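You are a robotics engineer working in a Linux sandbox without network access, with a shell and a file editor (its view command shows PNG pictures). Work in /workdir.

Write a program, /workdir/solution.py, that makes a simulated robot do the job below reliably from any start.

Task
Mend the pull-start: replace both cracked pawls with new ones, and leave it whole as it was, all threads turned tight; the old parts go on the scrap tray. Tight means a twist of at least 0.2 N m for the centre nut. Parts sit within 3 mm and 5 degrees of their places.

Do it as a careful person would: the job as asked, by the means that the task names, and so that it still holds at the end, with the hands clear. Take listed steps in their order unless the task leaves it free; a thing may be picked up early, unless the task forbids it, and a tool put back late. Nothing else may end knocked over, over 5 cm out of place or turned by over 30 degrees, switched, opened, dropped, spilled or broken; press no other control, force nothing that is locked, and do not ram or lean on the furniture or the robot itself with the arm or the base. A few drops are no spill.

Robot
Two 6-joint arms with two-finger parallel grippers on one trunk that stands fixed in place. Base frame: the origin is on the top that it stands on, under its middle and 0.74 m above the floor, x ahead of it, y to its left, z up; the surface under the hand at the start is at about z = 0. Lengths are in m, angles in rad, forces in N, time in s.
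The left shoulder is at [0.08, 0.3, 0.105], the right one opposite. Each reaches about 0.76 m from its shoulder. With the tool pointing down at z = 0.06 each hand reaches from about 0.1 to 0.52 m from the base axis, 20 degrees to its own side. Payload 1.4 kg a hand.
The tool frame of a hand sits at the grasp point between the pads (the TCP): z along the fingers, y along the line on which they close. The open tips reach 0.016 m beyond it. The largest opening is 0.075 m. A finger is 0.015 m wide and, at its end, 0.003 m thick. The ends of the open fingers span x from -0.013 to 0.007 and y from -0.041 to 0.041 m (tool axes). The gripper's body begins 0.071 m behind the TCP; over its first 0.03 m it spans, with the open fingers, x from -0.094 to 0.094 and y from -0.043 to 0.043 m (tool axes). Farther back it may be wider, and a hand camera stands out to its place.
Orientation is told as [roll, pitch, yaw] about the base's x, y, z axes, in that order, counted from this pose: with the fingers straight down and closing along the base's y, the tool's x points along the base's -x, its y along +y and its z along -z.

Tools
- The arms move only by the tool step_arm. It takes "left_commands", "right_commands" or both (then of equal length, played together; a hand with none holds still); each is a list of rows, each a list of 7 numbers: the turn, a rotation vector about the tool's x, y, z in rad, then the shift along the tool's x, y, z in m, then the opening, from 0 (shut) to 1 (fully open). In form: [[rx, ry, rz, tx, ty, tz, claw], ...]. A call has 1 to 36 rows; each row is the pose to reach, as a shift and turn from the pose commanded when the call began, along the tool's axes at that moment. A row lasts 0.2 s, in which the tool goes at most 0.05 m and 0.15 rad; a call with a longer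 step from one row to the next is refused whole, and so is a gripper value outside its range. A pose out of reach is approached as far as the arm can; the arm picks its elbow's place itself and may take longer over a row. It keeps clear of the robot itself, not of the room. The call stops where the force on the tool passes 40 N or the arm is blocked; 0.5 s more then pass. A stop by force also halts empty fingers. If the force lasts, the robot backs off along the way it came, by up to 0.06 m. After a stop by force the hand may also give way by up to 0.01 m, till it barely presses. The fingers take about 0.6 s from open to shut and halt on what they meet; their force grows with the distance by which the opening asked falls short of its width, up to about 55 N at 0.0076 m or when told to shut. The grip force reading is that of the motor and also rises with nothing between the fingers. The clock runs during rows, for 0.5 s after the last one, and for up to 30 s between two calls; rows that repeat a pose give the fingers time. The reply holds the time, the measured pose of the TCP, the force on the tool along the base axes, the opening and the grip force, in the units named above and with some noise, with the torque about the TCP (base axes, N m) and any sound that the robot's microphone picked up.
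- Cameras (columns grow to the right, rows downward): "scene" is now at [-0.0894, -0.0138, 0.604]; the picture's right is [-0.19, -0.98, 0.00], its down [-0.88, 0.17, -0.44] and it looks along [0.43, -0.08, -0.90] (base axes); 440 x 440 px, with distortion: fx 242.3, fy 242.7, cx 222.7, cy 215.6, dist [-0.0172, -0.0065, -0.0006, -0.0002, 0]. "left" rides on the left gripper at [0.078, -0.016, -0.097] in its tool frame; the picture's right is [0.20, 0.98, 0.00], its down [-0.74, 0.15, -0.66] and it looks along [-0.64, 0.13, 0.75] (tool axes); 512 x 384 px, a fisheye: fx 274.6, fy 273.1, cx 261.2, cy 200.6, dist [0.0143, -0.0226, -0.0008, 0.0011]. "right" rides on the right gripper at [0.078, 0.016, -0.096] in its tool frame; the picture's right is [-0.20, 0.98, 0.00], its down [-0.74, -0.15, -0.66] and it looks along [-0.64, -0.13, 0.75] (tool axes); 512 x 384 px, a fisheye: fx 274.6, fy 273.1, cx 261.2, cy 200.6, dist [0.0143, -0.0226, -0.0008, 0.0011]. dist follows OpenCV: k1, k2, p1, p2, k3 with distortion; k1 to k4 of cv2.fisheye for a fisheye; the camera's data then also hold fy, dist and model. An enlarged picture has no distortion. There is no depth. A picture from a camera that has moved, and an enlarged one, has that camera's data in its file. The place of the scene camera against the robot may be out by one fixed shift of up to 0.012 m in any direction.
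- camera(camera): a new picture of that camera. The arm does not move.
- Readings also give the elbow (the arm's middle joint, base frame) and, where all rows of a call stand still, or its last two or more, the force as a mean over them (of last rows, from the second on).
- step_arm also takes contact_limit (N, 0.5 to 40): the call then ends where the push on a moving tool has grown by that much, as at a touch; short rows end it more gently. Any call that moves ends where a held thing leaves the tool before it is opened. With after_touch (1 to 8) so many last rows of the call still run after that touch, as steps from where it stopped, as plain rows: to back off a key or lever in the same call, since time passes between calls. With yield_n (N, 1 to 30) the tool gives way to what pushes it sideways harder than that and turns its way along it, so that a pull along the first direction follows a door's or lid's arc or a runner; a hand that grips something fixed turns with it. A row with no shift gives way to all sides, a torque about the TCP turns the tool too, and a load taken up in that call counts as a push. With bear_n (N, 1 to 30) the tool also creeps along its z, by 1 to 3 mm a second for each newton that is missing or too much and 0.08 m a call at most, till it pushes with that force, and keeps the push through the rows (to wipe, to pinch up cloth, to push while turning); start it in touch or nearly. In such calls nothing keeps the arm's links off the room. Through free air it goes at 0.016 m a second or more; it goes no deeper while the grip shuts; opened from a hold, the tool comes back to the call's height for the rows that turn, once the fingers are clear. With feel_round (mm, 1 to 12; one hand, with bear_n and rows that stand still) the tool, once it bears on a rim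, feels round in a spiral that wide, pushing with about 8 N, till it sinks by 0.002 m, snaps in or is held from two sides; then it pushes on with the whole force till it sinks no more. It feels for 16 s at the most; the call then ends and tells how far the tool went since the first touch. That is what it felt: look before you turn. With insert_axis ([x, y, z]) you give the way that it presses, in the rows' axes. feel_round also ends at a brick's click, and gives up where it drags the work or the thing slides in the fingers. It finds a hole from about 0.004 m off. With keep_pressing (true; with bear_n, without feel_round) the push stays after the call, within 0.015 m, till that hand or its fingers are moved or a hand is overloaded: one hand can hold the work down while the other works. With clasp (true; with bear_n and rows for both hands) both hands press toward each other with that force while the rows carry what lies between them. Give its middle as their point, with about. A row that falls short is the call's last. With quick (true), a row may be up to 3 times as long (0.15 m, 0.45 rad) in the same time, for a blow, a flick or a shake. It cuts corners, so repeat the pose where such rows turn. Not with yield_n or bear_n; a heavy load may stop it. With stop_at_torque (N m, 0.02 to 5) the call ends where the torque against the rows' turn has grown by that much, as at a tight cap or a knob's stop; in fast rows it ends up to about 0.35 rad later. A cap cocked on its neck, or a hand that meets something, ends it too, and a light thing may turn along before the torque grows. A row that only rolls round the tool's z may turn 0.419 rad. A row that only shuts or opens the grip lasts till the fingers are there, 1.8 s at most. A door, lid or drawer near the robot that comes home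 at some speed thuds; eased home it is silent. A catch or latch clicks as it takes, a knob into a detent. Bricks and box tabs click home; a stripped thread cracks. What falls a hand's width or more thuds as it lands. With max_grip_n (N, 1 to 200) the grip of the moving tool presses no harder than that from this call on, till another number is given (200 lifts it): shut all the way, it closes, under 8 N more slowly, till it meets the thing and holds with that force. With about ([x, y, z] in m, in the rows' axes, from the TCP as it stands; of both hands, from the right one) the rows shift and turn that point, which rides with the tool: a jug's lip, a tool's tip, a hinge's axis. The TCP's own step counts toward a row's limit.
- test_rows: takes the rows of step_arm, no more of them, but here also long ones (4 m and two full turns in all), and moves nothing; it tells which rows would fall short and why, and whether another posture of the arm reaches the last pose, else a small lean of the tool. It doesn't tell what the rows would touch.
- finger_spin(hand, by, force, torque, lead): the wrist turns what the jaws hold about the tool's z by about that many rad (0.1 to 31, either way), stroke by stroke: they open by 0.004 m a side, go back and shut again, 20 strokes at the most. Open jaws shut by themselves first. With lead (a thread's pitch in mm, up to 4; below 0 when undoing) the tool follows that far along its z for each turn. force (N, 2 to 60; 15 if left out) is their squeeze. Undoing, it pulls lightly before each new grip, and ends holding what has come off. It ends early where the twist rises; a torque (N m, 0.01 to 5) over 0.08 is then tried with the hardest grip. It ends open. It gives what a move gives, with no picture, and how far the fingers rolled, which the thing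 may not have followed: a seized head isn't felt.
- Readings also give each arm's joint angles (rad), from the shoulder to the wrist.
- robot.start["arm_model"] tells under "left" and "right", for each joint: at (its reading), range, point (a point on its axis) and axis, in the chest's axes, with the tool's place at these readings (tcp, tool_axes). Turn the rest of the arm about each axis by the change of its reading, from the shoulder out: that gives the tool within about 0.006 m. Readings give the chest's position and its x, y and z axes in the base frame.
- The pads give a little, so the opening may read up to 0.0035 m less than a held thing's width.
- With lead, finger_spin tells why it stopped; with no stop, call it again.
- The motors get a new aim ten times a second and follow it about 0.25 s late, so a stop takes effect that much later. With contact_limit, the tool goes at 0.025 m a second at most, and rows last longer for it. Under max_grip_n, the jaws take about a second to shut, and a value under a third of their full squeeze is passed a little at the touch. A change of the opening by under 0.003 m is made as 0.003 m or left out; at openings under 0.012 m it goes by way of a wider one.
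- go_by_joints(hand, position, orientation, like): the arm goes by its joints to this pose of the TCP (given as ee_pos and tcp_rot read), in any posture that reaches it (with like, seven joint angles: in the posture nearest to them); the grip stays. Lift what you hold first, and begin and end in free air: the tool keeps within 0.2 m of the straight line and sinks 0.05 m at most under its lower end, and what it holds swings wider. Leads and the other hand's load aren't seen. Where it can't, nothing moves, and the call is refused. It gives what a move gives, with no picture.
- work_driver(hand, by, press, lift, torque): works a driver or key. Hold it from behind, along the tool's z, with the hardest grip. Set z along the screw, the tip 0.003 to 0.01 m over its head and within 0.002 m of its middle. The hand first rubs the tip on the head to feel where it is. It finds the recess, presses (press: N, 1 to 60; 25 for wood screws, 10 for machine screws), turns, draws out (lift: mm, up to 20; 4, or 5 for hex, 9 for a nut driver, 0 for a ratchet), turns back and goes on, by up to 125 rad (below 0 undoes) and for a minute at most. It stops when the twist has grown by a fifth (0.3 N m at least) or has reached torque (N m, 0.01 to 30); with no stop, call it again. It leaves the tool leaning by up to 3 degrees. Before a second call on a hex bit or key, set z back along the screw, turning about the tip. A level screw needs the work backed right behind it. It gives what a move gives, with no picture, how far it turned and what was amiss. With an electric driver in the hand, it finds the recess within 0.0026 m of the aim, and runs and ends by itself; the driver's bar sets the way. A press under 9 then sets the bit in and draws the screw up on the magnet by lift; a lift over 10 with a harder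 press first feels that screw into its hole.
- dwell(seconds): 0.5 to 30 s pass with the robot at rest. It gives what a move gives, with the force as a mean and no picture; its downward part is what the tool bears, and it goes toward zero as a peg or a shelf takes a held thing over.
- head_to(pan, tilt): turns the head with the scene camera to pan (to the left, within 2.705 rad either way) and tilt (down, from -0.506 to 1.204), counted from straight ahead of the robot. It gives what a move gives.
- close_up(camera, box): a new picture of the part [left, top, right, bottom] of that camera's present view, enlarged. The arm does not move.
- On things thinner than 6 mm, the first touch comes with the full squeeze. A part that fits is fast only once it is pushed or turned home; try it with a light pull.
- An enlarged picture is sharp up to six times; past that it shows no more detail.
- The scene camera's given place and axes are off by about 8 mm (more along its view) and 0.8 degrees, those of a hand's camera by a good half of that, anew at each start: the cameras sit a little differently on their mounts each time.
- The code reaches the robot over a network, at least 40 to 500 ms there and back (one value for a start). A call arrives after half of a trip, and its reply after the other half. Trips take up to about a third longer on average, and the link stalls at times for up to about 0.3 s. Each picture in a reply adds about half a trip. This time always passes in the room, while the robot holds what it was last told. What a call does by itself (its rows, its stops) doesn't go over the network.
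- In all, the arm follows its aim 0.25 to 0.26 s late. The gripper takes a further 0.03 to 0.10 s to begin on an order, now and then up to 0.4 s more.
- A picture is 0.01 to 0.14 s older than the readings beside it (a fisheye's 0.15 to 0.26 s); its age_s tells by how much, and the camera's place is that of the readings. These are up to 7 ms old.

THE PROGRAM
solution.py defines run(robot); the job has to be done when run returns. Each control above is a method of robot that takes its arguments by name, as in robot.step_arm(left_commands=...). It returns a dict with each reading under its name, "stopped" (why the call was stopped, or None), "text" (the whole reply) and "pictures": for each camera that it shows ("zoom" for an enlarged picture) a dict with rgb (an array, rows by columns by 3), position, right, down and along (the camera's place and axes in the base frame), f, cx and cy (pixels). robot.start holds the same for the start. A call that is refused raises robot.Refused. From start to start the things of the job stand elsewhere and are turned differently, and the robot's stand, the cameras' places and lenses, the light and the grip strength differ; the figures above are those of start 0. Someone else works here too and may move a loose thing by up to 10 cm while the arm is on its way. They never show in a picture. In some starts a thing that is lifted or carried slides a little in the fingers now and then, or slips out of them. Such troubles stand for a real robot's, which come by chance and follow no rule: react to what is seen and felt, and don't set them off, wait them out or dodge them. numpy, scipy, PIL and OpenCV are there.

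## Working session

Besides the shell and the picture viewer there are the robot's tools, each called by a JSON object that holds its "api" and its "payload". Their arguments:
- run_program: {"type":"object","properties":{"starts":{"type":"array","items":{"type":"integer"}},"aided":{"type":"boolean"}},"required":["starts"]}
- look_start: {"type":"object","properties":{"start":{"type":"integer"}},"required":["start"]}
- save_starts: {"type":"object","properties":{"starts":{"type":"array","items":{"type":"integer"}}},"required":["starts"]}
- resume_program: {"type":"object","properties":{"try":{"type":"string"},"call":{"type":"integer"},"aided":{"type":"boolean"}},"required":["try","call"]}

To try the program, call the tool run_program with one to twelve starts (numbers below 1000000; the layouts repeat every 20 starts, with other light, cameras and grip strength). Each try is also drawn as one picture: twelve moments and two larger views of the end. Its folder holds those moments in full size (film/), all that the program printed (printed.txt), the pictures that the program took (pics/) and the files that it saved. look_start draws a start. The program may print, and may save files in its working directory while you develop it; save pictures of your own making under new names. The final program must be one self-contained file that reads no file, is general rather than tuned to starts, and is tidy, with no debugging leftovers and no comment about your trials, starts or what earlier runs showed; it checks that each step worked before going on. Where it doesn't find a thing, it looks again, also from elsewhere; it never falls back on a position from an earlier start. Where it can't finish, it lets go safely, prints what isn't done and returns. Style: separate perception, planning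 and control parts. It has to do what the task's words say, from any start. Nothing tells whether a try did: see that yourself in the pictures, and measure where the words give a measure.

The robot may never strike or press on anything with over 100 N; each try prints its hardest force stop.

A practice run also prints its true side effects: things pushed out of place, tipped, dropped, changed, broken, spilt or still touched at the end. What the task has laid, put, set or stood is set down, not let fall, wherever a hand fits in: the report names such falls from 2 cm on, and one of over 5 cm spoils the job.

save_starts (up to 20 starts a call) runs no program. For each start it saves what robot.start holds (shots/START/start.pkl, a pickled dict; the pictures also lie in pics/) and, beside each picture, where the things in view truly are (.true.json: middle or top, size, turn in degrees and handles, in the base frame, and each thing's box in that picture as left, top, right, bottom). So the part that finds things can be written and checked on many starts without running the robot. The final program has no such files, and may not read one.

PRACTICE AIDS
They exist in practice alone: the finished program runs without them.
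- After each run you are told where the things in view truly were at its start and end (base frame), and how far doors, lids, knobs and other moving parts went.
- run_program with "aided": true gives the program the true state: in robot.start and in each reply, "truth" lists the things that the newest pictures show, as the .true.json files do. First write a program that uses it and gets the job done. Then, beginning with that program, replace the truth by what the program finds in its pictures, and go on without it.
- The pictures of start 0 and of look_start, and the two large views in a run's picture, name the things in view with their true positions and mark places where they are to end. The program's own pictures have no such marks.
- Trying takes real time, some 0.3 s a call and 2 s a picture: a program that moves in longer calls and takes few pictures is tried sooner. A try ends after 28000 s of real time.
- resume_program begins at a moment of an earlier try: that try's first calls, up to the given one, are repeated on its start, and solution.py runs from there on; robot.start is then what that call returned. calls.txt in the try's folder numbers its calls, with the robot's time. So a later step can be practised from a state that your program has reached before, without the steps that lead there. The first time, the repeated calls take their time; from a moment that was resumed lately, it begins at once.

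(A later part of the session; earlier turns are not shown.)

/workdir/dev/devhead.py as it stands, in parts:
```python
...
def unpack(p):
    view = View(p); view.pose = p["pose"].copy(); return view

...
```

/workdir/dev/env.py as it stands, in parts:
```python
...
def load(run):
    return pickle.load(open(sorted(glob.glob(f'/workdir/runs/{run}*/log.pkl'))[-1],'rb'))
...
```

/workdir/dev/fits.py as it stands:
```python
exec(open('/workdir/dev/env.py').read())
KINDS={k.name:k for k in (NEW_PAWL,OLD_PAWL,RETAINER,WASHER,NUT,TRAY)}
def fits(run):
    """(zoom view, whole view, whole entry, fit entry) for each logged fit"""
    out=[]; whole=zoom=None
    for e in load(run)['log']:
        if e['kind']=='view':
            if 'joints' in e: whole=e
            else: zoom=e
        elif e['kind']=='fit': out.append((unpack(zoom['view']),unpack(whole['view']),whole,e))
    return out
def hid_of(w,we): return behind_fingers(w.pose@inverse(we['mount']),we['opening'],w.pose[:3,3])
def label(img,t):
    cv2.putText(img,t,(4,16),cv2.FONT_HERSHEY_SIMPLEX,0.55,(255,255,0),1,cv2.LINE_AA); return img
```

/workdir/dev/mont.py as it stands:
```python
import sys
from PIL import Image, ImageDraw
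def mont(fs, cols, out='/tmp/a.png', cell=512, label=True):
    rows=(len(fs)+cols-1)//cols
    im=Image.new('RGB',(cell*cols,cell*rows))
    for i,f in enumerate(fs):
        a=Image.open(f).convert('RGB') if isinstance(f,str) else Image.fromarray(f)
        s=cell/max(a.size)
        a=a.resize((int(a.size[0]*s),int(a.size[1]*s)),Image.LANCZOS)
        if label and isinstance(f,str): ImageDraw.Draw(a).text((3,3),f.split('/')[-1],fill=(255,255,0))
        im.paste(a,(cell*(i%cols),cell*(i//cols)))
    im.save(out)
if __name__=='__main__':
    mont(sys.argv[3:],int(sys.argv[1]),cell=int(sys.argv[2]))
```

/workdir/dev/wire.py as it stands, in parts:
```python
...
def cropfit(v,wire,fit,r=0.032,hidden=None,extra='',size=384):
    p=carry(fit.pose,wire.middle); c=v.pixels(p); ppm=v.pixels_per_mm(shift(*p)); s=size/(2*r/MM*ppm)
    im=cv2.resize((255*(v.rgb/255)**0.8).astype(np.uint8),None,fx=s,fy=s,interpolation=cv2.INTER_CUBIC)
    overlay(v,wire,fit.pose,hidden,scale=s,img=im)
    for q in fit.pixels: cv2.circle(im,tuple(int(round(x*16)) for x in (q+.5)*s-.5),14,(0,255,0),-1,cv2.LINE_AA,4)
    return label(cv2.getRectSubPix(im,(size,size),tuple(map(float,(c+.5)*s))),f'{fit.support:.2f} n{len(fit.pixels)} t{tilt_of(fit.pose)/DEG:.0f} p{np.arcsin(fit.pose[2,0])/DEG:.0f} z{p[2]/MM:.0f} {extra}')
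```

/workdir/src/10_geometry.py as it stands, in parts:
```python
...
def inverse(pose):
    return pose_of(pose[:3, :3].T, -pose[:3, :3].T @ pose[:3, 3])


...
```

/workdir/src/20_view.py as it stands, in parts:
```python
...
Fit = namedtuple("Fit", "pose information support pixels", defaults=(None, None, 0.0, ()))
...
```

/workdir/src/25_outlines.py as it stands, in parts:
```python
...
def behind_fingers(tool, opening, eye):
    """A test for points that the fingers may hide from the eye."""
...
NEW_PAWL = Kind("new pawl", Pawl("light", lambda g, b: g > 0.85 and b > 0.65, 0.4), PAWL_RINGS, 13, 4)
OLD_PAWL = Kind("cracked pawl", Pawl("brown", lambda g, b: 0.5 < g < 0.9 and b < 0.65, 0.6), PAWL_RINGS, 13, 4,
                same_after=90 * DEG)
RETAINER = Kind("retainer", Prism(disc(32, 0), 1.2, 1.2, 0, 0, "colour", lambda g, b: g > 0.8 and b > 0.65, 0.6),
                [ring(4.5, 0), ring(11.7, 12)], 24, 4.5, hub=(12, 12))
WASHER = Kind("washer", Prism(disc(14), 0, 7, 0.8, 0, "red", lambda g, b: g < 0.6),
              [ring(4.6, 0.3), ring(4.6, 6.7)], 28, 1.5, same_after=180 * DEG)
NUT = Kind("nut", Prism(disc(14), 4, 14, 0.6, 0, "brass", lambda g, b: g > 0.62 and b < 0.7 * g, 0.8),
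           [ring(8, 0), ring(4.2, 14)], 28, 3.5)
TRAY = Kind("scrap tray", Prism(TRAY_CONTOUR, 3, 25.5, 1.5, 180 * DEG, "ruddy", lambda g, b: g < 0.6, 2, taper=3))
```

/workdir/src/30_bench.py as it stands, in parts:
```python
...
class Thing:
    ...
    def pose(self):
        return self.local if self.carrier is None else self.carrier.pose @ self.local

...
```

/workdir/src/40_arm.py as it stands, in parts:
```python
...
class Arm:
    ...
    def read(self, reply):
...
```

{"api": "run_program", "payload": {"starts": [44,47,41,42,49,55], "aided": true}}

```text
start 44: the program ran to its end; ended at 726 s after 473 calls; force stops 0; side effects: none; picture: runs/014_start44/film.png
truly, at the start (base frame, m): white pawl middle [0.184, -0.156, 0.012], turned -42.0 degrees; white pawl middle [0.25, -0.149, 0.017], turned 24.0 degrees; pawl retainer middle [0.315, 0.05, 0.059], turned -90.0 degrees; centre nut middle [0.315, 0.05, 0.079], turned -90.0 degrees; cracked pawl middle [0.286, 0.036, 0.047], turned -105.0 degrees; cracked pawl middle [0.344, 0.064, 0.047], turned 75.0 degrees; scrap tray middle [0.425, -0.155, 0.024], turned -90.0 degrees; blue t-shirt middle [0.376, -0.467, 0.05], its own corners (two of the hem, then the upper outer ends) [[0.419, -0.368, 0.006], [0.4, -0.4, 0.005], [0.336, -0.37, 0.034], [0.351, -0.37, 0.008]], the middle of its top edge [0.355, -0.525, 0.082], 12% lying open; washing basket middle [0.37, -0.47, 0.045], turned 0.0 degrees; pull-start middle [0.341, 0.05, 0.046], turned -90.0 degrees; pull-start job board middle [0.35, 0.05, 0.005], turned -90.0 degrees; pull-start leaflet middle [0.628, 0.088, 0.133], turned -92.0 degrees
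truly, at the end (base frame, m): white pawl middle [0.343, 0.065, 0.047], turned 74.0 degrees; white pawl middle [0.285, 0.037, 0.047], turned -105.0 degrees; pawl retainer middle [0.314, 0.051, 0.059], turned -91.0 degrees; friction washer middle [0.314, 0.051, 0.068], turned -79.0 degrees; centre nut middle [0.314, 0.05, 0.086], turned 107.0 degrees; cracked pawl middle [0.423, -0.128, 0.021], turned -135.0 degrees; cracked pawl middle [0.421, -0.178, 0.021], turned 0.0 degrees; scrap tray middle [0.425, -0.155, 0.024], turned -90.0 degrees; blue t-shirt middle [0.376, -0.467, 0.05], its own corners (two of the hem, then the upper outer ends) [[0.419, -0.368, 0.006], [0.4, -0.4, 0.005], [0.336, -0.37, 0.034], [0.351, -0.37, 0.008]], the middle of its top edge [0.355, -0.525, 0.082], 12% lying open; washing basket middle [0.37, -0.47, 0.045], turned 0.0 degrees; pull-start middle [0.34, 0.051, 0.046], turned -90.0 degrees; pull-start job board middle [0.35, 0.05, 0.005], turned -90.0 degrees; pull-start leaflet middle [0.628, 0.088, 0.133], turned -92.0 degrees
The nut slipped out of the left hand.
The washer slipped out of the left hand.
The cracked pawl slipped out of the right hand.
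The new pawl slipped out of the left hand.
The new pawl slipped out of the right hand.
The retainer slipped out of the left hand.
Both pawls are replaced and the nut is tight.

start 47: the program ran to its end; ended at 502 s after 261 calls; force stops 0; side effects: none; picture: runs/014_start47/film.png
truly, at the start (base frame, m): white pawl middle [0.132, -0.112, 0.012], turned 172.0 degrees; white pawl middle [0.179, -0.073, 0.017], turned 10.0 degrees; pawl retainer middle [0.265, 0.1, 0.059], turned -90.0 degrees; friction washer middle [0.265, 0.1, 0.068], turned -90.0 degrees; centre nut middle [0.265, 0.1, 0.079], turned -90.0 degrees; cracked pawl middle [0.236, 0.086, 0.047], turned -105.0 degrees; cracked pawl middle [0.294, 0.114, 0.047], turned 75.0 degrees; scrap tray middle [0.356, -0.103, 0.024], turned -66.0 degrees; blue t-shirt middle [0.326, -0.417, 0.05], its own corners (two of the hem, then the upper outer ends) [[0.369, -0.318, 0.006], [0.35, -0.35, 0.005], [0.286, -0.32, 0.034], [0.301, -0.32, 0.008]], the middle of its top edge [0.305, -0.475, 0.082], 12% lying open; washing basket middle [0.32, -0.42, 0.045], turned 0.0 degrees; pull-start job board middle [0.3, 0.1, 0.005], turned -90.0 degrees; pull-start middle [0.291, 0.1, 0.046], turned -90.0 degrees; pull-start leaflet middle [0.578, 0.094, 0.133], turned -93.0 degrees
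truly, at the end (base frame, m): white pawl middle [0.2, 0.031, 0.029], turned -178.0 degrees; white pawl middle [0.294, 0.114, 0.047], turned 75.0 degrees; pawl retainer middle [0.346, 0.341, 0.017], turned -29.0 degrees; friction washer middle [0.286, 0.294, 0.014], turned -30.0 degrees; centre nut middle [0.331, 0.264, 0.018], turned -23.0 degrees; cracked pawl middle [0.346, -0.074, 0.021], turned -57.0 degrees; cracked pawl middle [0.366, -0.126, 0.021], turned 114.0 degrees; scrap tray middle [0.356, -0.103, 0.024], turned -66.0 degrees; blue t-shirt middle [0.326, -0.417, 0.05], its own corners (two of the hem, then the upper outer ends) [[0.369, -0.318, 0.006], [0.35, -0.35, 0.005], [0.286, -0.32, 0.034], [0.301, -0.32, 0.008]], the middle of its top edge [0.305, -0.475, 0.082], 12% lying open; washing basket middle [0.32, -0.42, 0.045], turned 0.0 degrees; pull-start middle [0.291, 0.1, 0.046], turned -90.0 degrees; pull-start job board middle [0.3, 0.1, 0.005], turned -90.0 degrees; pull-start leaflet middle [0.578, 0.094, 0.133], turned -93.0 degrees
The retainer slipped out of the left hand.
The cracked pawl slipped out of the left hand.
The cracked pawl slipped out of the left hand.
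The new pawl slipped out of the left hand.
Could not fit the second new pawl: no hand has room and reach for the new pawl.
Not done: fit the second new pawl; fit the retainer; fit the washer; start the nut; run the nut down; tighten the nut.

start 41: the program ran to its end; ended at 500 s after 321 calls; force stops 0; side effects: none; picture: runs/014_start41/film.png
truly, at the start (base frame, m): white pawl middle [0.191, -0.127, 0.017], turned 5.0 degrees; white pawl middle [0.272, -0.137, 0.017], turned -106.0 degrees; pawl retainer middle [0.265, 0.1, 0.059], turned -90.0 degrees; friction washer middle [0.265, 0.1, 0.068], turned -90.0 degrees; centre nut middle [0.265, 0.1, 0.079], turned -90.0 degrees; cracked pawl middle [0.236, 0.086, 0.047], turned -105.0 degrees; cracked pawl middle [0.294, 0.114, 0.047], turned 75.0 degrees; scrap tray middle [0.383, -0.112, 0.024], turned 178.0 degrees; blue t-shirt middle [0.326, -0.417, 0.05], its own corners (two of the hem, then the upper outer ends) [[0.369, -0.318, 0.006], [0.35, -0.35, 0.005], [0.286, -0.32, 0.034], [0.301, -0.32, 0.008]], the middle of its top edge [0.305, -0.475, 0.082], 12% lying open; washing basket middle [0.32, -0.42, 0.045], turned 0.0 degrees; pull-start job board middle [0.3, 0.1, 0.005], turned -90.0 degrees; pull-start middle [0.291, 0.1, 0.046], turned -90.0 degrees; pull-start leaflet middle [0.586, 0.114, 0.133], turned -91.0 degrees
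truly, at the end (base frame, m): white pawl middle [0.214, 0.04, 0.042], turned -57.0 degrees; white pawl middle [0.293, 0.115, 0.047], turned 75.0 degrees; pawl retainer middle [0.357, 0.324, 0.017], turned -30.0 degrees; friction washer middle [0.285, 0.294, 0.014], turned -31.0 degrees; centre nut middle [0.33, 0.263, 0.018], turned -153.0 degrees; cracked pawl middle [0.356, -0.113, 0.021], turned -137.0 degrees; cracked pawl middle [0.408, -0.113, 0.021], turned 133.0 degrees; scrap tray middle [0.383, -0.112, 0.024], turned 178.0 degrees; blue t-shirt middle [0.326, -0.417, 0.05], its own corners (two of the hem, then the upper outer ends) [[0.369, -0.318, 0.006], [0.35, -0.35, 0.005], [0.286, -0.32, 0.034], [0.301, -0.32, 0.008]], the middle of its top edge [0.305, -0.475, 0.082], 12% lying open; washing basket middle [0.32, -0.42, 0.045], turned 0.0 degrees; pull-start middle [0.29, 0.101, 0.046], turned -90.0 degrees; pull-start job board middle [0.3, 0.1, 0.005], turned -90.0 degrees; pull-start leaflet middle [0.586, 0.114, 0.133], turned -91.0 degrees
The cracked pawl slipped out of the right hand.
The cracked pawl slipped out of the left hand.
The new pawl slipped out of the right hand.
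The new pawl slipped out of the left hand.
Could not fit the second new pawl: no hand has room and reach for the new pawl.
Not done: fit the second new pawl; fit the retainer; fit the washer; start the nut; run the nut down; tighten the nut.

start 42: the program ran to its end; ended at 985 s after 469 calls; force stops 0; side effects: none; picture: runs/014_start42/film.png
truly, at the start (base frame, m): white pawl middle [0.16, -0.026, 0.017], turned -49.0 degrees; white pawl middle [0.166, -0.073, 0.017], turned 176.0 degrees; pawl retainer middle [0.265, 0.15, 0.059], turned -90.0 degrees; friction washer middle [0.265, 0.15, 0.068], turned -90.0 degrees; centre nut middle [0.265, 0.15, 0.079], turned -90.0 degrees; cracked pawl middle [0.236, 0.136, 0.047], turned -105.0 degrees; cracked pawl middle [0.294, 0.164, 0.047], turned 75.0 degrees; scrap tray middle [0.382, -0.046, 0.024], turned 45.0 degrees; blue t-shirt middle [0.326, -0.367, 0.05], its own corners (two of the hem, then the upper outer ends) [[0.369, -0.268, 0.006], [0.35, -0.3, 0.005], [0.286, -0.27, 0.035], [0.301, -0.27, 0.008]], the middle of its top edge [0.304, -0.426, 0.082], 12% lying open; washing basket middle [0.32, -0.37, 0.045], turned 0.0 degrees; pull-start job board middle [0.3, 0.15, 0.005], turned -90.0 degrees; pull-start middle [0.291, 0.15, 0.046], turned -90.0 degrees; pull-start leaflet middle [0.584, 0.147, 0.133], turned -92.0 degrees
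truly, at the end (base frame, m): white pawl middle [0.235, 0.137, 0.047], turned -105.0 degrees; pawl retainer middle [0.266, 0.147, 0.082], turned -101.0 degrees; friction washer middle [0.284, 0.344, 0.014], turned -29.0 degrees; centre nut middle [0.329, 0.312, 0.018], turned -156.0 degrees; cracked pawl middle [0.402, -0.027, 0.021], turned -136.0 degrees; cracked pawl middle [0.363, -0.062, 0.021], turned -46.0 degrees; scrap tray middle [0.382, -0.046, 0.024], turned 45.0 degrees; blue t-shirt middle [0.326, -0.367, 0.05], its own corners (two of the hem, then the upper outer ends) [[0.369, -0.268, 0.006], [0.35, -0.3, 0.005], [0.286, -0.27, 0.034], [0.301, -0.27, 0.008]], the middle of its top edge [0.304, -0.425, 0.082], 12% lying open; washing basket middle [0.32, -0.37, 0.045], turned 0.0 degrees; pull-start middle [0.29, 0.151, 0.046], turned -90.0 degrees; pull-start job board middle [0.3, 0.15, 0.005], turned -90.0 degrees; pull-start leaflet middle [0.584, 0.147, 0.133], turned -92.0 degrees
The cracked pawl slipped out of the right hand.
The new pawl slipped out of the left hand.
The new pawl slipped out of the left hand.
The retainer slipped out of the left hand.
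Could not fit the retainer: the left arm cannot reach a place.
Not done: fit the retainer; fit the washer; start the nut; run the nut down; tighten the nut.

start 49: the program ran to its end; ended at 606 s after 359 calls; force stops 0; side effects: none; picture: runs/014_start49/film.png
truly, at the start (base frame, m): white pawl middle [0.299, -0.076, 0.017], turned -77.0 degrees; white pawl middle [0.184, -0.105, 0.013], turned -2.0 degrees; pawl retainer middle [0.315, 0.1, 0.059], turned -90.0 degrees; friction washer middle [0.315, 0.1, 0.068], turned -90.0 degrees; centre nut middle [0.315, 0.1, 0.079], turned -90.0 degrees; cracked pawl middle [0.286, 0.086, 0.047], turned -105.0 degrees; cracked pawl middle [0.344, 0.114, 0.047], turned 75.0 degrees; scrap tray middle [0.461, -0.087, 0.024], turned -95.0 degrees; blue t-shirt middle [0.376, -0.417, 0.05], its own corners (two of the hem, then the upper outer ends) [[0.419, -0.318, 0.006], [0.4, -0.35, 0.005], [0.336, -0.32, 0.034], [0.351, -0.32, 0.008]], the middle of its top edge [0.355, -0.475, 0.082], 12% lying open; washing basket middle [0.37, -0.42, 0.045], turned 0.0 degrees; pull-start middle [0.341, 0.1, 0.046], turned -90.0 degrees; pull-start job board middle [0.35, 0.1, 0.005], turned -90.0 degrees; pull-start leaflet middle [0.63, 0.1, 0.133], turned -90.0 degrees
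truly, at the end (base frame, m): white pawl middle [0.344, 0.115, 0.047], turned 75.0 degrees; white pawl middle [0.286, 0.086, 0.047], turned -105.0 degrees; pawl retainer middle [0.315, 0.1, 0.059], turned -30.0 degrees; friction washer middle [0.315, 0.1, 0.068], turned -90.0 degrees; centre nut middle [0.315, 0.101, 0.086], turned -24.0 degrees; cracked pawl middle [0.491, -0.069, 0.021], turned -70.0 degrees; cracked pawl middle [0.456, -0.042, 0.021], turned 154.0 degrees; scrap tray middle [0.461, -0.087, 0.024], turned -95.0 degrees; blue t-shirt middle [0.376, -0.417, 0.05], its own corners (two of the hem, then the upper outer ends) [[0.419, -0.318, 0.006], [0.4, -0.35, 0.005], [0.336, -0.32, 0.034], [0.351, -0.32, 0.008]], the middle of its top edge [0.355, -0.475, 0.082], 12% lying open; washing basket middle [0.37, -0.42, 0.045], turned 0.0 degrees; pull-start middle [0.341, 0.101, 0.046], turned -90.0 degrees; pull-start job board middle [0.35, 0.1, 0.005], turned -90.0 degrees; pull-start leaflet middle [0.63, 0.1, 0.133], turned -90.0 degrees
The nut slipped out of the left hand.
The retainer slipped out of the left hand.
The cracked pawl slipped out of the right hand.
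The cracked pawl slipped out of the left hand.
The new pawl slipped out of the left hand.
Both pawls are replaced and the nut is tight.

start 55: the program ran to its end; ended at 375 s after 212 calls; force stops 0; side effects: none; picture: runs/014_start55/film.png
truly, at the start (base frame, m): white pawl middle [0.207, -0.126, 0.017], turned -168.0 degrees; white pawl middle [0.121, -0.033, 0.006], turned -63.0 degrees; pawl retainer middle [0.265, 0.1, 0.059], turned -90.0 degrees; centre nut middle [0.265, 0.1, 0.079], turned -90.0 degrees; cracked pawl middle [0.236, 0.086, 0.047], turned -105.0 degrees; cracked pawl middle [0.294, 0.114, 0.047], turned 75.0 degrees; scrap tray middle [0.325, -0.104, 0.024], turned 152.0 degrees; blue t-shirt middle [0.326, -0.417, 0.05], its own corners (two of the hem, then the upper outer ends) [[0.369, -0.318, 0.006], [0.35, -0.35, 0.005], [0.286, -0.32, 0.034], [0.301, -0.32, 0.008]], the middle of its top edge [0.305, -0.475, 0.082], 12% lying open; washing basket middle [0.32, -0.42, 0.045], turned 0.0 degrees; pull-start job board middle [0.3, 0.1, 0.005], turned -90.0 degrees; pull-start middle [0.291, 0.1, 0.046], turned -90.0 degrees; pull-start leaflet middle [0.576, 0.114, 0.133], turned -89.0 degrees
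truly, at the end (base frame, m): white pawl middle [0.207, -0.126, 0.017], turned -168.0 degrees; white pawl middle [0.121, -0.033, 0.006], turned -63.0 degrees; pawl retainer middle [0.331, 0.34, 0.017], turned -30.0 degrees; friction washer middle [0.278, 0.276, 0.014], turned -28.0 degrees; centre nut middle [0.331, 0.265, 0.018], turned -24.0 degrees; cracked pawl middle [0.273, 0.007, 0.017], turned -80.0 degrees; cracked pawl middle [0.294, 0.113, 0.047], turned 75.0 degrees; scrap tray middle [0.325, -0.104, 0.024], turned 153.0 degrees; blue t-shirt middle [0.326, -0.417, 0.05], its own corners (two of the hem, then the upper outer ends) [[0.369, -0.318, 0.006], [0.35, -0.35, 0.005], [0.286, -0.32, 0.034], [0.301, -0.32, 0.008]], the middle of its top edge [0.305, -0.475, 0.082], 12% lying open; washing basket middle [0.32, -0.42, 0.045], turned 0.0 degrees; pull-start middle [0.291, 0.1, 0.046], turned -90.0 degrees; pull-start job board middle [0.3, 0.1, 0.005], turned -90.0 degrees; pull-start leaflet middle [0.576, 0.114, 0.133], turned -89.0 degrees
The washer slipped out of the left hand.
The cracked pawl slipped out of the left hand.
Could not scrap the first cracked pawl: after several tries, a thing is not to be seen.
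Not done: scrap the first cracked pawl; scrap the second cracked pawl; fit the first new pawl; fit the second new pawl; fit the retainer; fit the washer; start the nut; run the nut down; tighten the nut.
```

```bash
cd /workdir; for s in 47 41; do echo "=== $s"; grep -n "DROP" runs/014_start$s/notes.txt | tail -1; awk '/DROP/{buf=""} {buf=buf"\n"$0} END{print buf}' runs/014_start$s/notes.txt | grep -v "^  File\|^    " | cut -c1-170 | head -30; done
```

```text
=== 47
174:DROP new pawl True [222.58  36.41  65.72]

DROP new pawl True [222.58  36.41  65.72]
LOST new pawl
survey [ 0.09  0.6  -0.18] False
scan scene new pawl fit_resting [ -0.     0.03   4.88 214.63  39.62  10.92] 0.53
   tumbled new pawl 0.76 90 [198.4   37.25  47.15]
   tumbled new pawl 0.87 90 [196.79  37.06  51.99]
scan scene new pawl fit_tumbled [  -4.65  125.44 -124.68  213.3    45.49   17.59] 0.87
leg new pawl left 0.25 False [89.94  3.88  3.88] [  0.05 202.48 -17.93  17.51]
rim left 2.8 167 1.0 [ 0.03  0.42  0.16 -0.51 -0.05  0.2 ]
locate new pawl [  15.28 -119.87  119.18    1.44    8.58   12.45] 0.0
   tumbled new pawl 0.57 92 [210.85  36.95  27.78]
   tumbled new pawl 0.57 92 [210.6   36.88  27.31]
LOST new pawl
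survey [ 0.09  0.6  -0.18] False
scan scene new pawl fit_resting [ -0.01   0.02   5.02 214.78  39.61  10.93] 0.54
   tumbled new pawl 0.79 90 [198.21  37.23  47.5 ]
   tumbled new pawl 0.88 90 [196.69  37.05  52.19]
scan scene new pawl fit_tumbled [  -4.73  125.4  -124.67  213.3    45.48   17.58] 0.88
leg new pawl left 0.25 False [89.94  3.89  3.89] [  0.03 202.48 -17.93  17.51]
rim left 2.6 167 1.0 [-0.11  0.44  0.18 -0.83  0.05 -0.15]
locate new pawl [  15.99 -119.51  118.74    1.72    8.86   12.46] 0.0
   tumbled new pawl 0.57 92 [212.82  37.59  31.92]
   tumbled new pawl 0.62 139 [218.08  38.13  36.53]
Traceback (most recent call last):
<run_path>.Trouble: no hand has room and reach for the new pawl

== END call 261 t 501.9 15:54:08
=== 41
261:DROP new pawl True [226.4   41.01  60.53]

DROP new pawl True [226.4   41.01  60.53]
LOST new pawl
survey [ 0.08 -0.37  0.14] True
scan scene new pawl fit_resting [ -0.14  -0.01  12.69  93.79 338.93  -0.04] 0.4
scan scene new pawl fit_resting [   0.01   -0.09 -166.88  114.45  343.58   -0.03] 0.34
   tumbled new pawl 0.65 56 [218.4   31.25  13.37]
   tumbled new pawl 0.64 56 [218.57  30.99  13.23]
scan scene new pawl fit_tumbled [-59.71 -33.18 112.67 218.    30.6   21.18] 0.64
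   tumbled new pawl 0.87 68 [170.09 104.07 -13.27]
   tumbled new pawl 0.61 158 [139.81  91.36  54.09]
scan scene new pawl fit_tumbled [-135.23  112.56   34.85  153.4    94.65   29.16] 0.61
   tumbled new pawl 0.83 68 [169.94  79.76 -11.85]
   tumbled new pawl 0.68 27 [138.78  72.37  57.6 ]
scan scene new pawl fit_tumbled [ -6.12  28.54  76.57 149.65  74.26  19.99] 0.68
   tumbled new pawl 0.0 0 [201.82 125.7   36.8 ]
   tumbled new pawl 0.0 90 [191.27  78.01  52.7 ]
   tumbled new pawl 0.65 57 [222.32  31.26   6.07]
   tumbled new pawl 0.58 90 [218.16  32.64  12.54]
scan scene new pawl fit_tumbled [-48.97 -94.4   94.31 220.6   35.86  17.54] 0.58
   tumbled new pawl 0.0 0 [271.47  26.55  29.55]
   tumbled new pawl 0.0 0 [249.39  25.68  49.82]
   tumbled new pawl 0.0 0 [213.45 137.98  26.07]
   tumbled new pawl 0.64 102 [203.86 -71.98  17.82]
   tumbled new pawl 0.58 79 [197.98 -69.96  30.55]
scan scene new pawl fit_tumbled [-58.82 -64.03  74.16 209.32 -71.15  17.94] 0.58
   tumbled new pawl 0.62 102 [201.83 -80.91  22.38]
   tumbled new pawl 0.56 90 [185.71 -75.58  56.98]
scan scene new pawl fit_tumbled [ 68.88  70.32  70.11 198.41 -81.32  17.55] 0.56
   tumbled new pawl 0.46 114 [ 18.81 -37.82  10.73]
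```

```bash
cd /workdir; for s in 55 42; do echo "=== $s"; awk '/DROP/{buf=""} {buf=buf"\n"$0} END{print buf}' runs/014_start$s/notes.txt | grep -v "^  File\|^    \|^survey\|   home\|   spin\|^rim" | cut -c1-150 | head -48; done
```

```text
=== 55

DROP cracked pawl True [266.72  -9.12  69.54]
LOST cracked pawl
scan scene cracked pawl fit_resting [  0.1   -0.07 -79.06 267.75  13.42  10.95] 0.84
leg cracked pawl left 0.21 True [  0. -10.   0.] [-26.93 297.91 -85.59  13.91]
locate cracked pawl [ 0.03  0.09  1.3  -6.59 -2.35  6.45] 0.37
   tumbled cracked pawl 0.55 1 [267.57  11.09  14.04]
   tumbled cracked pawl 0.55 1 [267.62  10.92  13.87]
LOST cracked pawl
scan scene cracked pawl fit_resting [  0.1   -0.08 -79.09 267.76  13.41  10.95] 0.85
leg cracked pawl left 0.21 True [  0. -10.   0.] [-26.93 297.91 -85.59  13.91]
locate cracked pawl [ 0.02  0.09  1.14 -6.66 -2.26  6.56] 0.35
   tumbled cracked pawl 0.55 1 [267.48  11.62  14.43]
   tumbled cracked pawl 0.55 1 [267.48  11.6   14.41]
LOST cracked pawl
scan scene cracked pawl fit_resting [  0.1   -0.07 -79.09 267.77  13.4   10.94] 0.84
leg cracked pawl left 0.21 True [  0. -10.   0.] [-26.93 297.91 -85.59  13.91]
locate cracked pawl [ 0.03  0.09  1.12 -7.24 -2.38  6.99] 0.34
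   tumbled cracked pawl 0.84 84 [264.01  15.56  29.32]
   tumbled cracked pawl 0.56 163 [266.84  11.31  18.86]
   floor 0.2 [ 0.   -0.   -0.    0.    0.   -0.01]
leg cracked pawl right 0.23 False [ 0.   21.98  0.  ] [150.   190.93 -14.09  11.  ]
fingers right [-0.22  0.14  0.44 -4.18 -3.8   9.55] 0.78
fingers right [ 0.    0.03  0.1  -0.09  0.23 -0.27] 0.7
locate cracked pawl [  5.26  44.04  -2.94 -16.65  -0.52  -3.31] 0.51
   tumbled cracked pawl 0.81 1 [267.18   8.46  19.85]
   tumbled cracked pawl 0.64 89 [265.22   8.22  28.95]
   floor -2.8 [ 0.04 -0.12  0.05 -0.03  0.09  0.27]
leg cracked pawl left 0.21 True [  0. -10.   0.] [-26.93 297.91 -85.59  13.91]
locate cracked pawl [-0.54 -0.18 -0.08 -5.28  0.72 -2.68] 0.43
   tumbled cracked pawl 0.57 1 [267.34  12.04  14.65]
   tumbled cracked pawl 0.57 1 [267.34  12.04  14.66]
LOST cracked pawl
scan scene cracked pawl fit_resting [  0.1   -0.07 -79.14 267.75  13.38  10.95] 0.85
leg cracked pawl left 0.21 True [  0. -10.   0.] [-26.93 297.91 -85.59  13.91]
locate cracked pawl [ 0.02  0.08  1.04 -7.96 -2.66  7.98] 0.32
   tumbled cracked pawl 0.53 1 [267.73  11.07  13.93]
   tumbled cracked pawl 0.53 1 [267.74  11.03  13.89]
LOST cracked pawl
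scan scene cracked pawl fit_resting [  0.1   -0.08 -79.08 267.76  13.4   10.94] 0.85
leg cracked pawl left 0.21 True [  0. -10.   0.] [-26.93 297.91 -85.59  13.91]
locate cracked pawl [ 0.01  0.09  1.03 -7.42 -2.51  7.25] 0.33
   tumbled cracked pawl 0.83 96 [264.22  14.22  29.51]
   tumbled cracked pawl 0.83 96 [264.22  14.21  29.5 ]
   floor -1.4 [-0.01  0.02  0.   -0.02 -0.01  0.06]
leg cracked pawl right 0.25 False [  28.46   -0.   -177.74] [-60.   206.44 -58.92  11.  ]
locate cracked pawl [ -5.36 -36.4   -2.71  13.33   0.82  -7.82] 0.88
   tumbled cracked pawl 0.86 1 [267.2    8.9   19.83]
=== 42

DROP retainer True [254.3  140.02 100.77]
LOST retainer
   tumbled retainer 0.45 38 [189.76 128.92  72.9 ]
   tumbled retainer 0.64 47 [252.92 141.    78.8 ]
   tumbled retainer 0.49 54 [256.11 145.22  77.68]
scan scene retainer fit_tumbled [ 52.42  14.12   0.   262.19 148.61  66.98] 0.49
   tumbled retainer 0.37 72 [228.3  179.32  60.43]
   tumbled retainer 0.39 56 [245.19  96.46  61.14]
   tumbled retainer 0.32 90 [353.24 112.14  22.11]
   tumbled retainer 0.47 39 [190.98 128.25  69.58]
   tumbled retainer 0.38 66 [224.68 185.65  44.1 ]
   tumbled retainer 0.24 23 [ 51.72 226.67   0.31]
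   tumbled retainer 0.37 76 [260.69  86.92  29.52]
   tumbled retainer 0.37 73 [150.96 103.97  10.77]
   tumbled retainer 0.28 8 [368.61 478.86  19.7 ]
   tumbled retainer 0.32 90 [330.13 288.69  21.83]
   tumbled retainer 0.73 49 [458.01 483.96  -2.72]
   tumbled retainer 0.73 49 [456.88 483.51  -1.4 ]
scan scene retainer fit_tumbled [  0.42  48.99   0.   432.44 462.76  24.15] 0.73
leg retainer left 0.02 False [ 19.39 -46.81  42.12] [-45.   197.69   6.81  11.  ]
   tumbled retainer 0.4 68 [438.81 456.42  28.85]
LOST retainer
   tumbled retainer 0.27 11 [360.31 484.29  10.85]
   tumbled retainer 0.31 90 [330.77 289.24  20.9 ]
   tumbled retainer 0.72 49 [455.71 484.    -0.02]
   tumbled retainer 0.78 49 [453.64 480.65   2.12]
scan scene retainer fit_tumbled [  0.31  48.96   0.   432.36 462.68  24.13] 0.78
leg retainer left 0.02 False [ 19.39 -46.82  42.11] [-45.   197.69   6.81  11.  ]
   tumbled retainer 0.32 68 [436.71 455.83  33.89]
LOST retainer
   tumbled retainer 0.28 7 [369.96 477.32  18.06]
   tumbled retainer 0.32 79 [333.28 291.4   10.19]
   tumbled retainer 0.78 49 [455.89 478.19  -0.3 ]
   tumbled retainer 0.78 49 [455.81 477.82  -0.36]
scan scene retainer fit_tumbled [  0.44  49.01   0.   432.3  458.08  24.15] 0.78
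leg retainer left 0.02 False [ 19.39 -46.81  42.12] [-45.   197.69   6.81  11.  ]
   tumbled retainer 0.66 67 [440.34 453.19  25.06]
leg retainer left 0.28 False [ -0.   -79.12  -0.  ] [-52.74 193.55  13.99  40.48]
   tumbled retainer 0.8 51 [437.38 447.06  22.4 ]
   floor 3.3 [-0.15 -0.16  0.03 -0.44  0.27 -1.68]
leg retainer left 0.01 False [ 19.75 -47.68  42.01] [-45.   197.69   6.81  11.  ]
Traceback (most recent call last):
<run_path>.Trouble: the left arm cannot reach a place

== END call 469 t 985.2 16:08:52
```

```bash
cd /workdir; cat dev/env.py dev/wire.py dev/devhead.py
```

```text
import sys,glob; sys.path.insert(0,'/workdir/dev')
import build
exec(compile(build.source(),'src','exec'))
from mont import mont
def load(run):
    return pickle.load(open(sorted(glob.glob(f'/workdir/runs/{run}*/log.pkl'))[-1],'rb'))
class Fake:
    def __init__(s,start): s.start=start
def overlay(view,outline,pose,hidden=None,gamma=0.7,scale=1,img=None,col=(255,0,255)):
    if img is None: img=cv2.resize((255*(view.rgb/255)**gamma).astype(np.uint8),None,fx=scale,fy=scale,interpolation=cv2.INTER_CUBIC)
    e=outline.visible(view,pose,hidden)
    for p in view.pixels(e.points,pose): cv2.circle(img,tuple(int(round(v*16)) for v in (p+.5)*scale-.5),10,col,-1,cv2.LINE_AA,4)
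    return img
def rectify(view,pose,xs,ys,res=0.1e-3,gamma=0.7,grid=None):
    X,Y=np.meshgrid(np.arange(xs[0],xs[1],res),np.arange(ys[1],ys[0],-res))
    P=view.pixels(np.stack([X,Y,0*X],-1),pose).astype(np.float32)
    img=cv2.remap((255*(view.rgb/255)**gamma).astype(np.uint8),P[...,0],P[...,1],cv2.INTER_CUBIC)
    if grid:
        for gx in np.arange(np.ceil(xs[0]/grid)*grid,xs[1],grid):
            for gy in np.arange(np.ceil(ys[0]/grid)*grid,ys[1],grid):
                cv2.circle(img,(int(round((gx-xs[0])/res)),int(round((ys[1]-gy)/res))),2 if abs(gx)>1e-9 and abs(gy)>1e-9 else 3,(0,255,255),-1)
    return img
def views(run):
    return [(unpack(e['view']),e) for e in load(run)['log'] if e['kind']=='view']
exec(open('/workdir/dev/fits.py').read())
def cropfit(v,wire,fit,r=0.032,hidden=None,extra='',size=384):
    p=carry(fit.pose,wire.middle); c=v.pixels(p); ppm=v.pixels_per_mm(shift(*p)); s=size/(2*r/MM*ppm)
    im=cv2.resize((255*(v.rgb/255)**0.8).astype(np.uint8),None,fx=s,fy=s,interpolation=cv2.INTER_CUBIC)
    overlay(v,wire,fit.pose,hidden,scale=s,img=im)
    for q in fit.pixels: cv2.circle(im,tuple(int(round(x*16)) for x in (q+.5)*s-.5),14,(0,255,0),-1,cv2.LINE_AA,4)
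    return label(cv2.getRectSubPix(im,(size,size),tuple(map(float,(c+.5)*s))),f'{fit.support:.2f} n{len(fit.pixels)} t{tilt_of(fit.pose)/DEG:.0f} p{np.arcsin(fit.pose[2,0])/DEG:.0f} z{p[2]/MM:.0f} {extra}')


import pickle, time
np.set_printoptions(precision=2, suppress=True, linewidth=220)
LOG = []
def record(kind, **fields):
    LOG.append(dict(kind=kind, **fields))
def note(*words):
    LOG.append(dict(kind="note", text=" ".join(str(w) for w in words)))
def dm(twist):
    return np.asarray(twist) / spread(1, 1)
def dump(robot):
    pickle.dump(dict(log=LOG, start=dict(robot.start)), open("log.pkl", "wb"))
    open("notes.txt", "w").write("\n".join(e["text"] for e in LOG if e["kind"] == "note") + "\n")
def pack(view):
    return dict(rgb=view.rgb.astype(np.uint8), f=view.focal[0], fy=view.focal[1], cx=view.centre[0] + 0.5, cy=view.centre[1] + 0.5, model=view.model,
                dist=view.dist, right=view.told_pose[:3, 0], down=view.told_pose[:3, 1], along=view.told_pose[:3, 2], position=view.told_pose[:3, 3], pose=view.pose.copy())
def unpack(p):
    view = View(p); view.pose = p["pose"].copy(); return view

import io, base64, zlib
RESUME = None
STOP_AFTER = 99
SKIP = ()
class Counting:
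    def __init__(self, robot, calls=0):
        self._robot, self.calls, self.start, self.Refused, self.t = robot, calls, robot.start, robot.Refused, 0
    def __getattr__(self, name):
        method = getattr(self._robot, name)
        def call(**options):
            self.calls += 1
            try:
                reply = method(**options)
            except self.Refused as e:
                note("REFUSED", name, str(e)[:300]); raise
            self.t = reply.get("time_s", self.t)
            extra = [l[:200] for l in reply.get("text", "").split("\n") if l and not l.startswith(("left", "right", "chest", "head", "time", "stops so far", "stopped in"))]
            if name == "step_arm" and (extra or reply.get("stopped")): note("TEXT", self.calls, reply.get("stopped"), extra)
            if "truth" in reply: record("truth", call=self.calls, truth=reply["truth"])
            return reply
        return call
def snapshot(job):
    names = {id(v): k for k, v in globals().items() if isinstance(v, (type, tuple, Kind)) and k.isidentifier()}
    class P(pickle.Pickler):
        def persistent_id(self, o):
            if isinstance(o, Counting): return "robot"
            if isinstance(o, View) or (isinstance(o, dict) and "text" in o): return "none"
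            if id(o) in names and (isinstance(o, Kind) or isinstance(o, type) and o.__module__ == Kind.__module__): return "g:" + names[id(o)]
    f = io.BytesIO(); P(f, 2).dump(job); return base64.b85encode(zlib.compress(f.getvalue())).decode()
def restore(text, robot):
    class U(pickle.Unpickler):
        def persistent_load(self, p): return robot if p == "robot" else None if p == "none" else globals()[p[2:]]
    return U(io.BytesIO(zlib.decompress(base64.b85decode(text)))).load()
def resumed(job, robot):
    return (job, 0) if RESUME is None else (restore(RESUME[1], robot), RESUME[0])
def skip(job, number, first, name):
    if number < first or number > STOP_AFTER or number in SKIP: return True
    robot = job.head.robot
    note("== STEP", number, name, "call", robot.calls, "t", robot.t, time.strftime("%H:%M:%S"))
    try: record("snapshot", number=number, call=robot.calls, state=snapshot(job))
    except Exception as e: note("no snapshot", repr(e))
    dump(robot)
    return False
```

```bash
cd /workdir; cat > dev/wl.py <<'E'
"""collect the wire records with the view they were made in"""
exec(open('/workdir/dev/env.py').read()); exec(open('/workdir/dev/wire.py').read())
KINDS={k.name:k for k in (NEW_PAWL,OLD_PAWL,RETAINER,WASHER,NUT,TRAY)}
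TRUE={'new pawl':'white pawl','cracked pawl':'cracked pawl','retainer':'pawl retainer','washer':'friction washer','nut':'centre nut'}
def events(run,kinds=('wire',)):
    out=[];view=None;hid=None;truth=None;name=None
    for e in load(run)['log']:
        if e['kind']=='view':
            view=e['view'];name=e['name']
            if 'mount' in e:
                w=unpack(view); hid=behind_fingers(w.pose@inverse(e['mount']),e['opening'],w.pose[:3,3])
        elif e['kind']=='truth': truth=e['truth']
        elif e['kind'] in kinds: out.append(dict(e,view=view,cam=name,hidden=None if name=='scene' else hid,truth=truth))
    return out
E
cat > /tmp/a.py <<'E'
exec(open('/workdir/dev/wl.py').read())
ims=[]
for run in ['014_start55','014_start47','014_start41','014_start42']:
    ev=events(run); print(run,len(ev))
    pick={'014_start55':[-1,-3,-5,0],'014_start47':[-1,-2,-3,-4],'014_start41':[-1,-2,-3,-4],'014_start42':[-1,-2,-20,-21]}[run]
    for i in pick:
        e=ev[i]; v=unpack(e['view']); k=KINDS[e['name']]
        ims.append(cropfit(v,k.wire,Fit(e['pose'],None,e['support']),0.045,e['hidden'],e['cam'][0]+run[-2:],size=330))
mont(ims,4)
E
python3 /tmp/a.py; cat dev/mont.py
```

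```text
014_start55 18
014_start47 12
014_start41 49
014_start42 53
import sys
from PIL import Image, ImageDraw
def mont(fs, cols, out='/tmp/a.png', cell=512, label=True):
    rows=(len(fs)+cols-1)//cols
    im=Image.new('RGB',(cell*cols,cell*rows))
    for i,f in enumerate(fs):
        a=Image.open(f).convert('RGB') if isinstance(f,str) else Image.fromarray(f)
        s=cell/max(a.size)
        a=a.resize((int(a.size[0]*s),int(a.size[1]*s)),Image.LANCZOS)
        if label and isinstance(f,str): ImageDraw.Draw(a).text((3,3),f.split('/')[-1],fill=(255,255,0))
        im.paste(a,(cell*(i%cols),cell*(i//cols)))
    im.save(out)
if __name__=='__main__':
    mont(sys.argv[3:],int(sys.argv[1]),cell=int(sys.argv[2]))
```

```bash
cd /workdir; sed -i 's/mont(ims,4)/mont(ims,4,cell=330)/' /tmp/a.py; python3 /tmp/a.py >/dev/null
```

```text
(no output)
```

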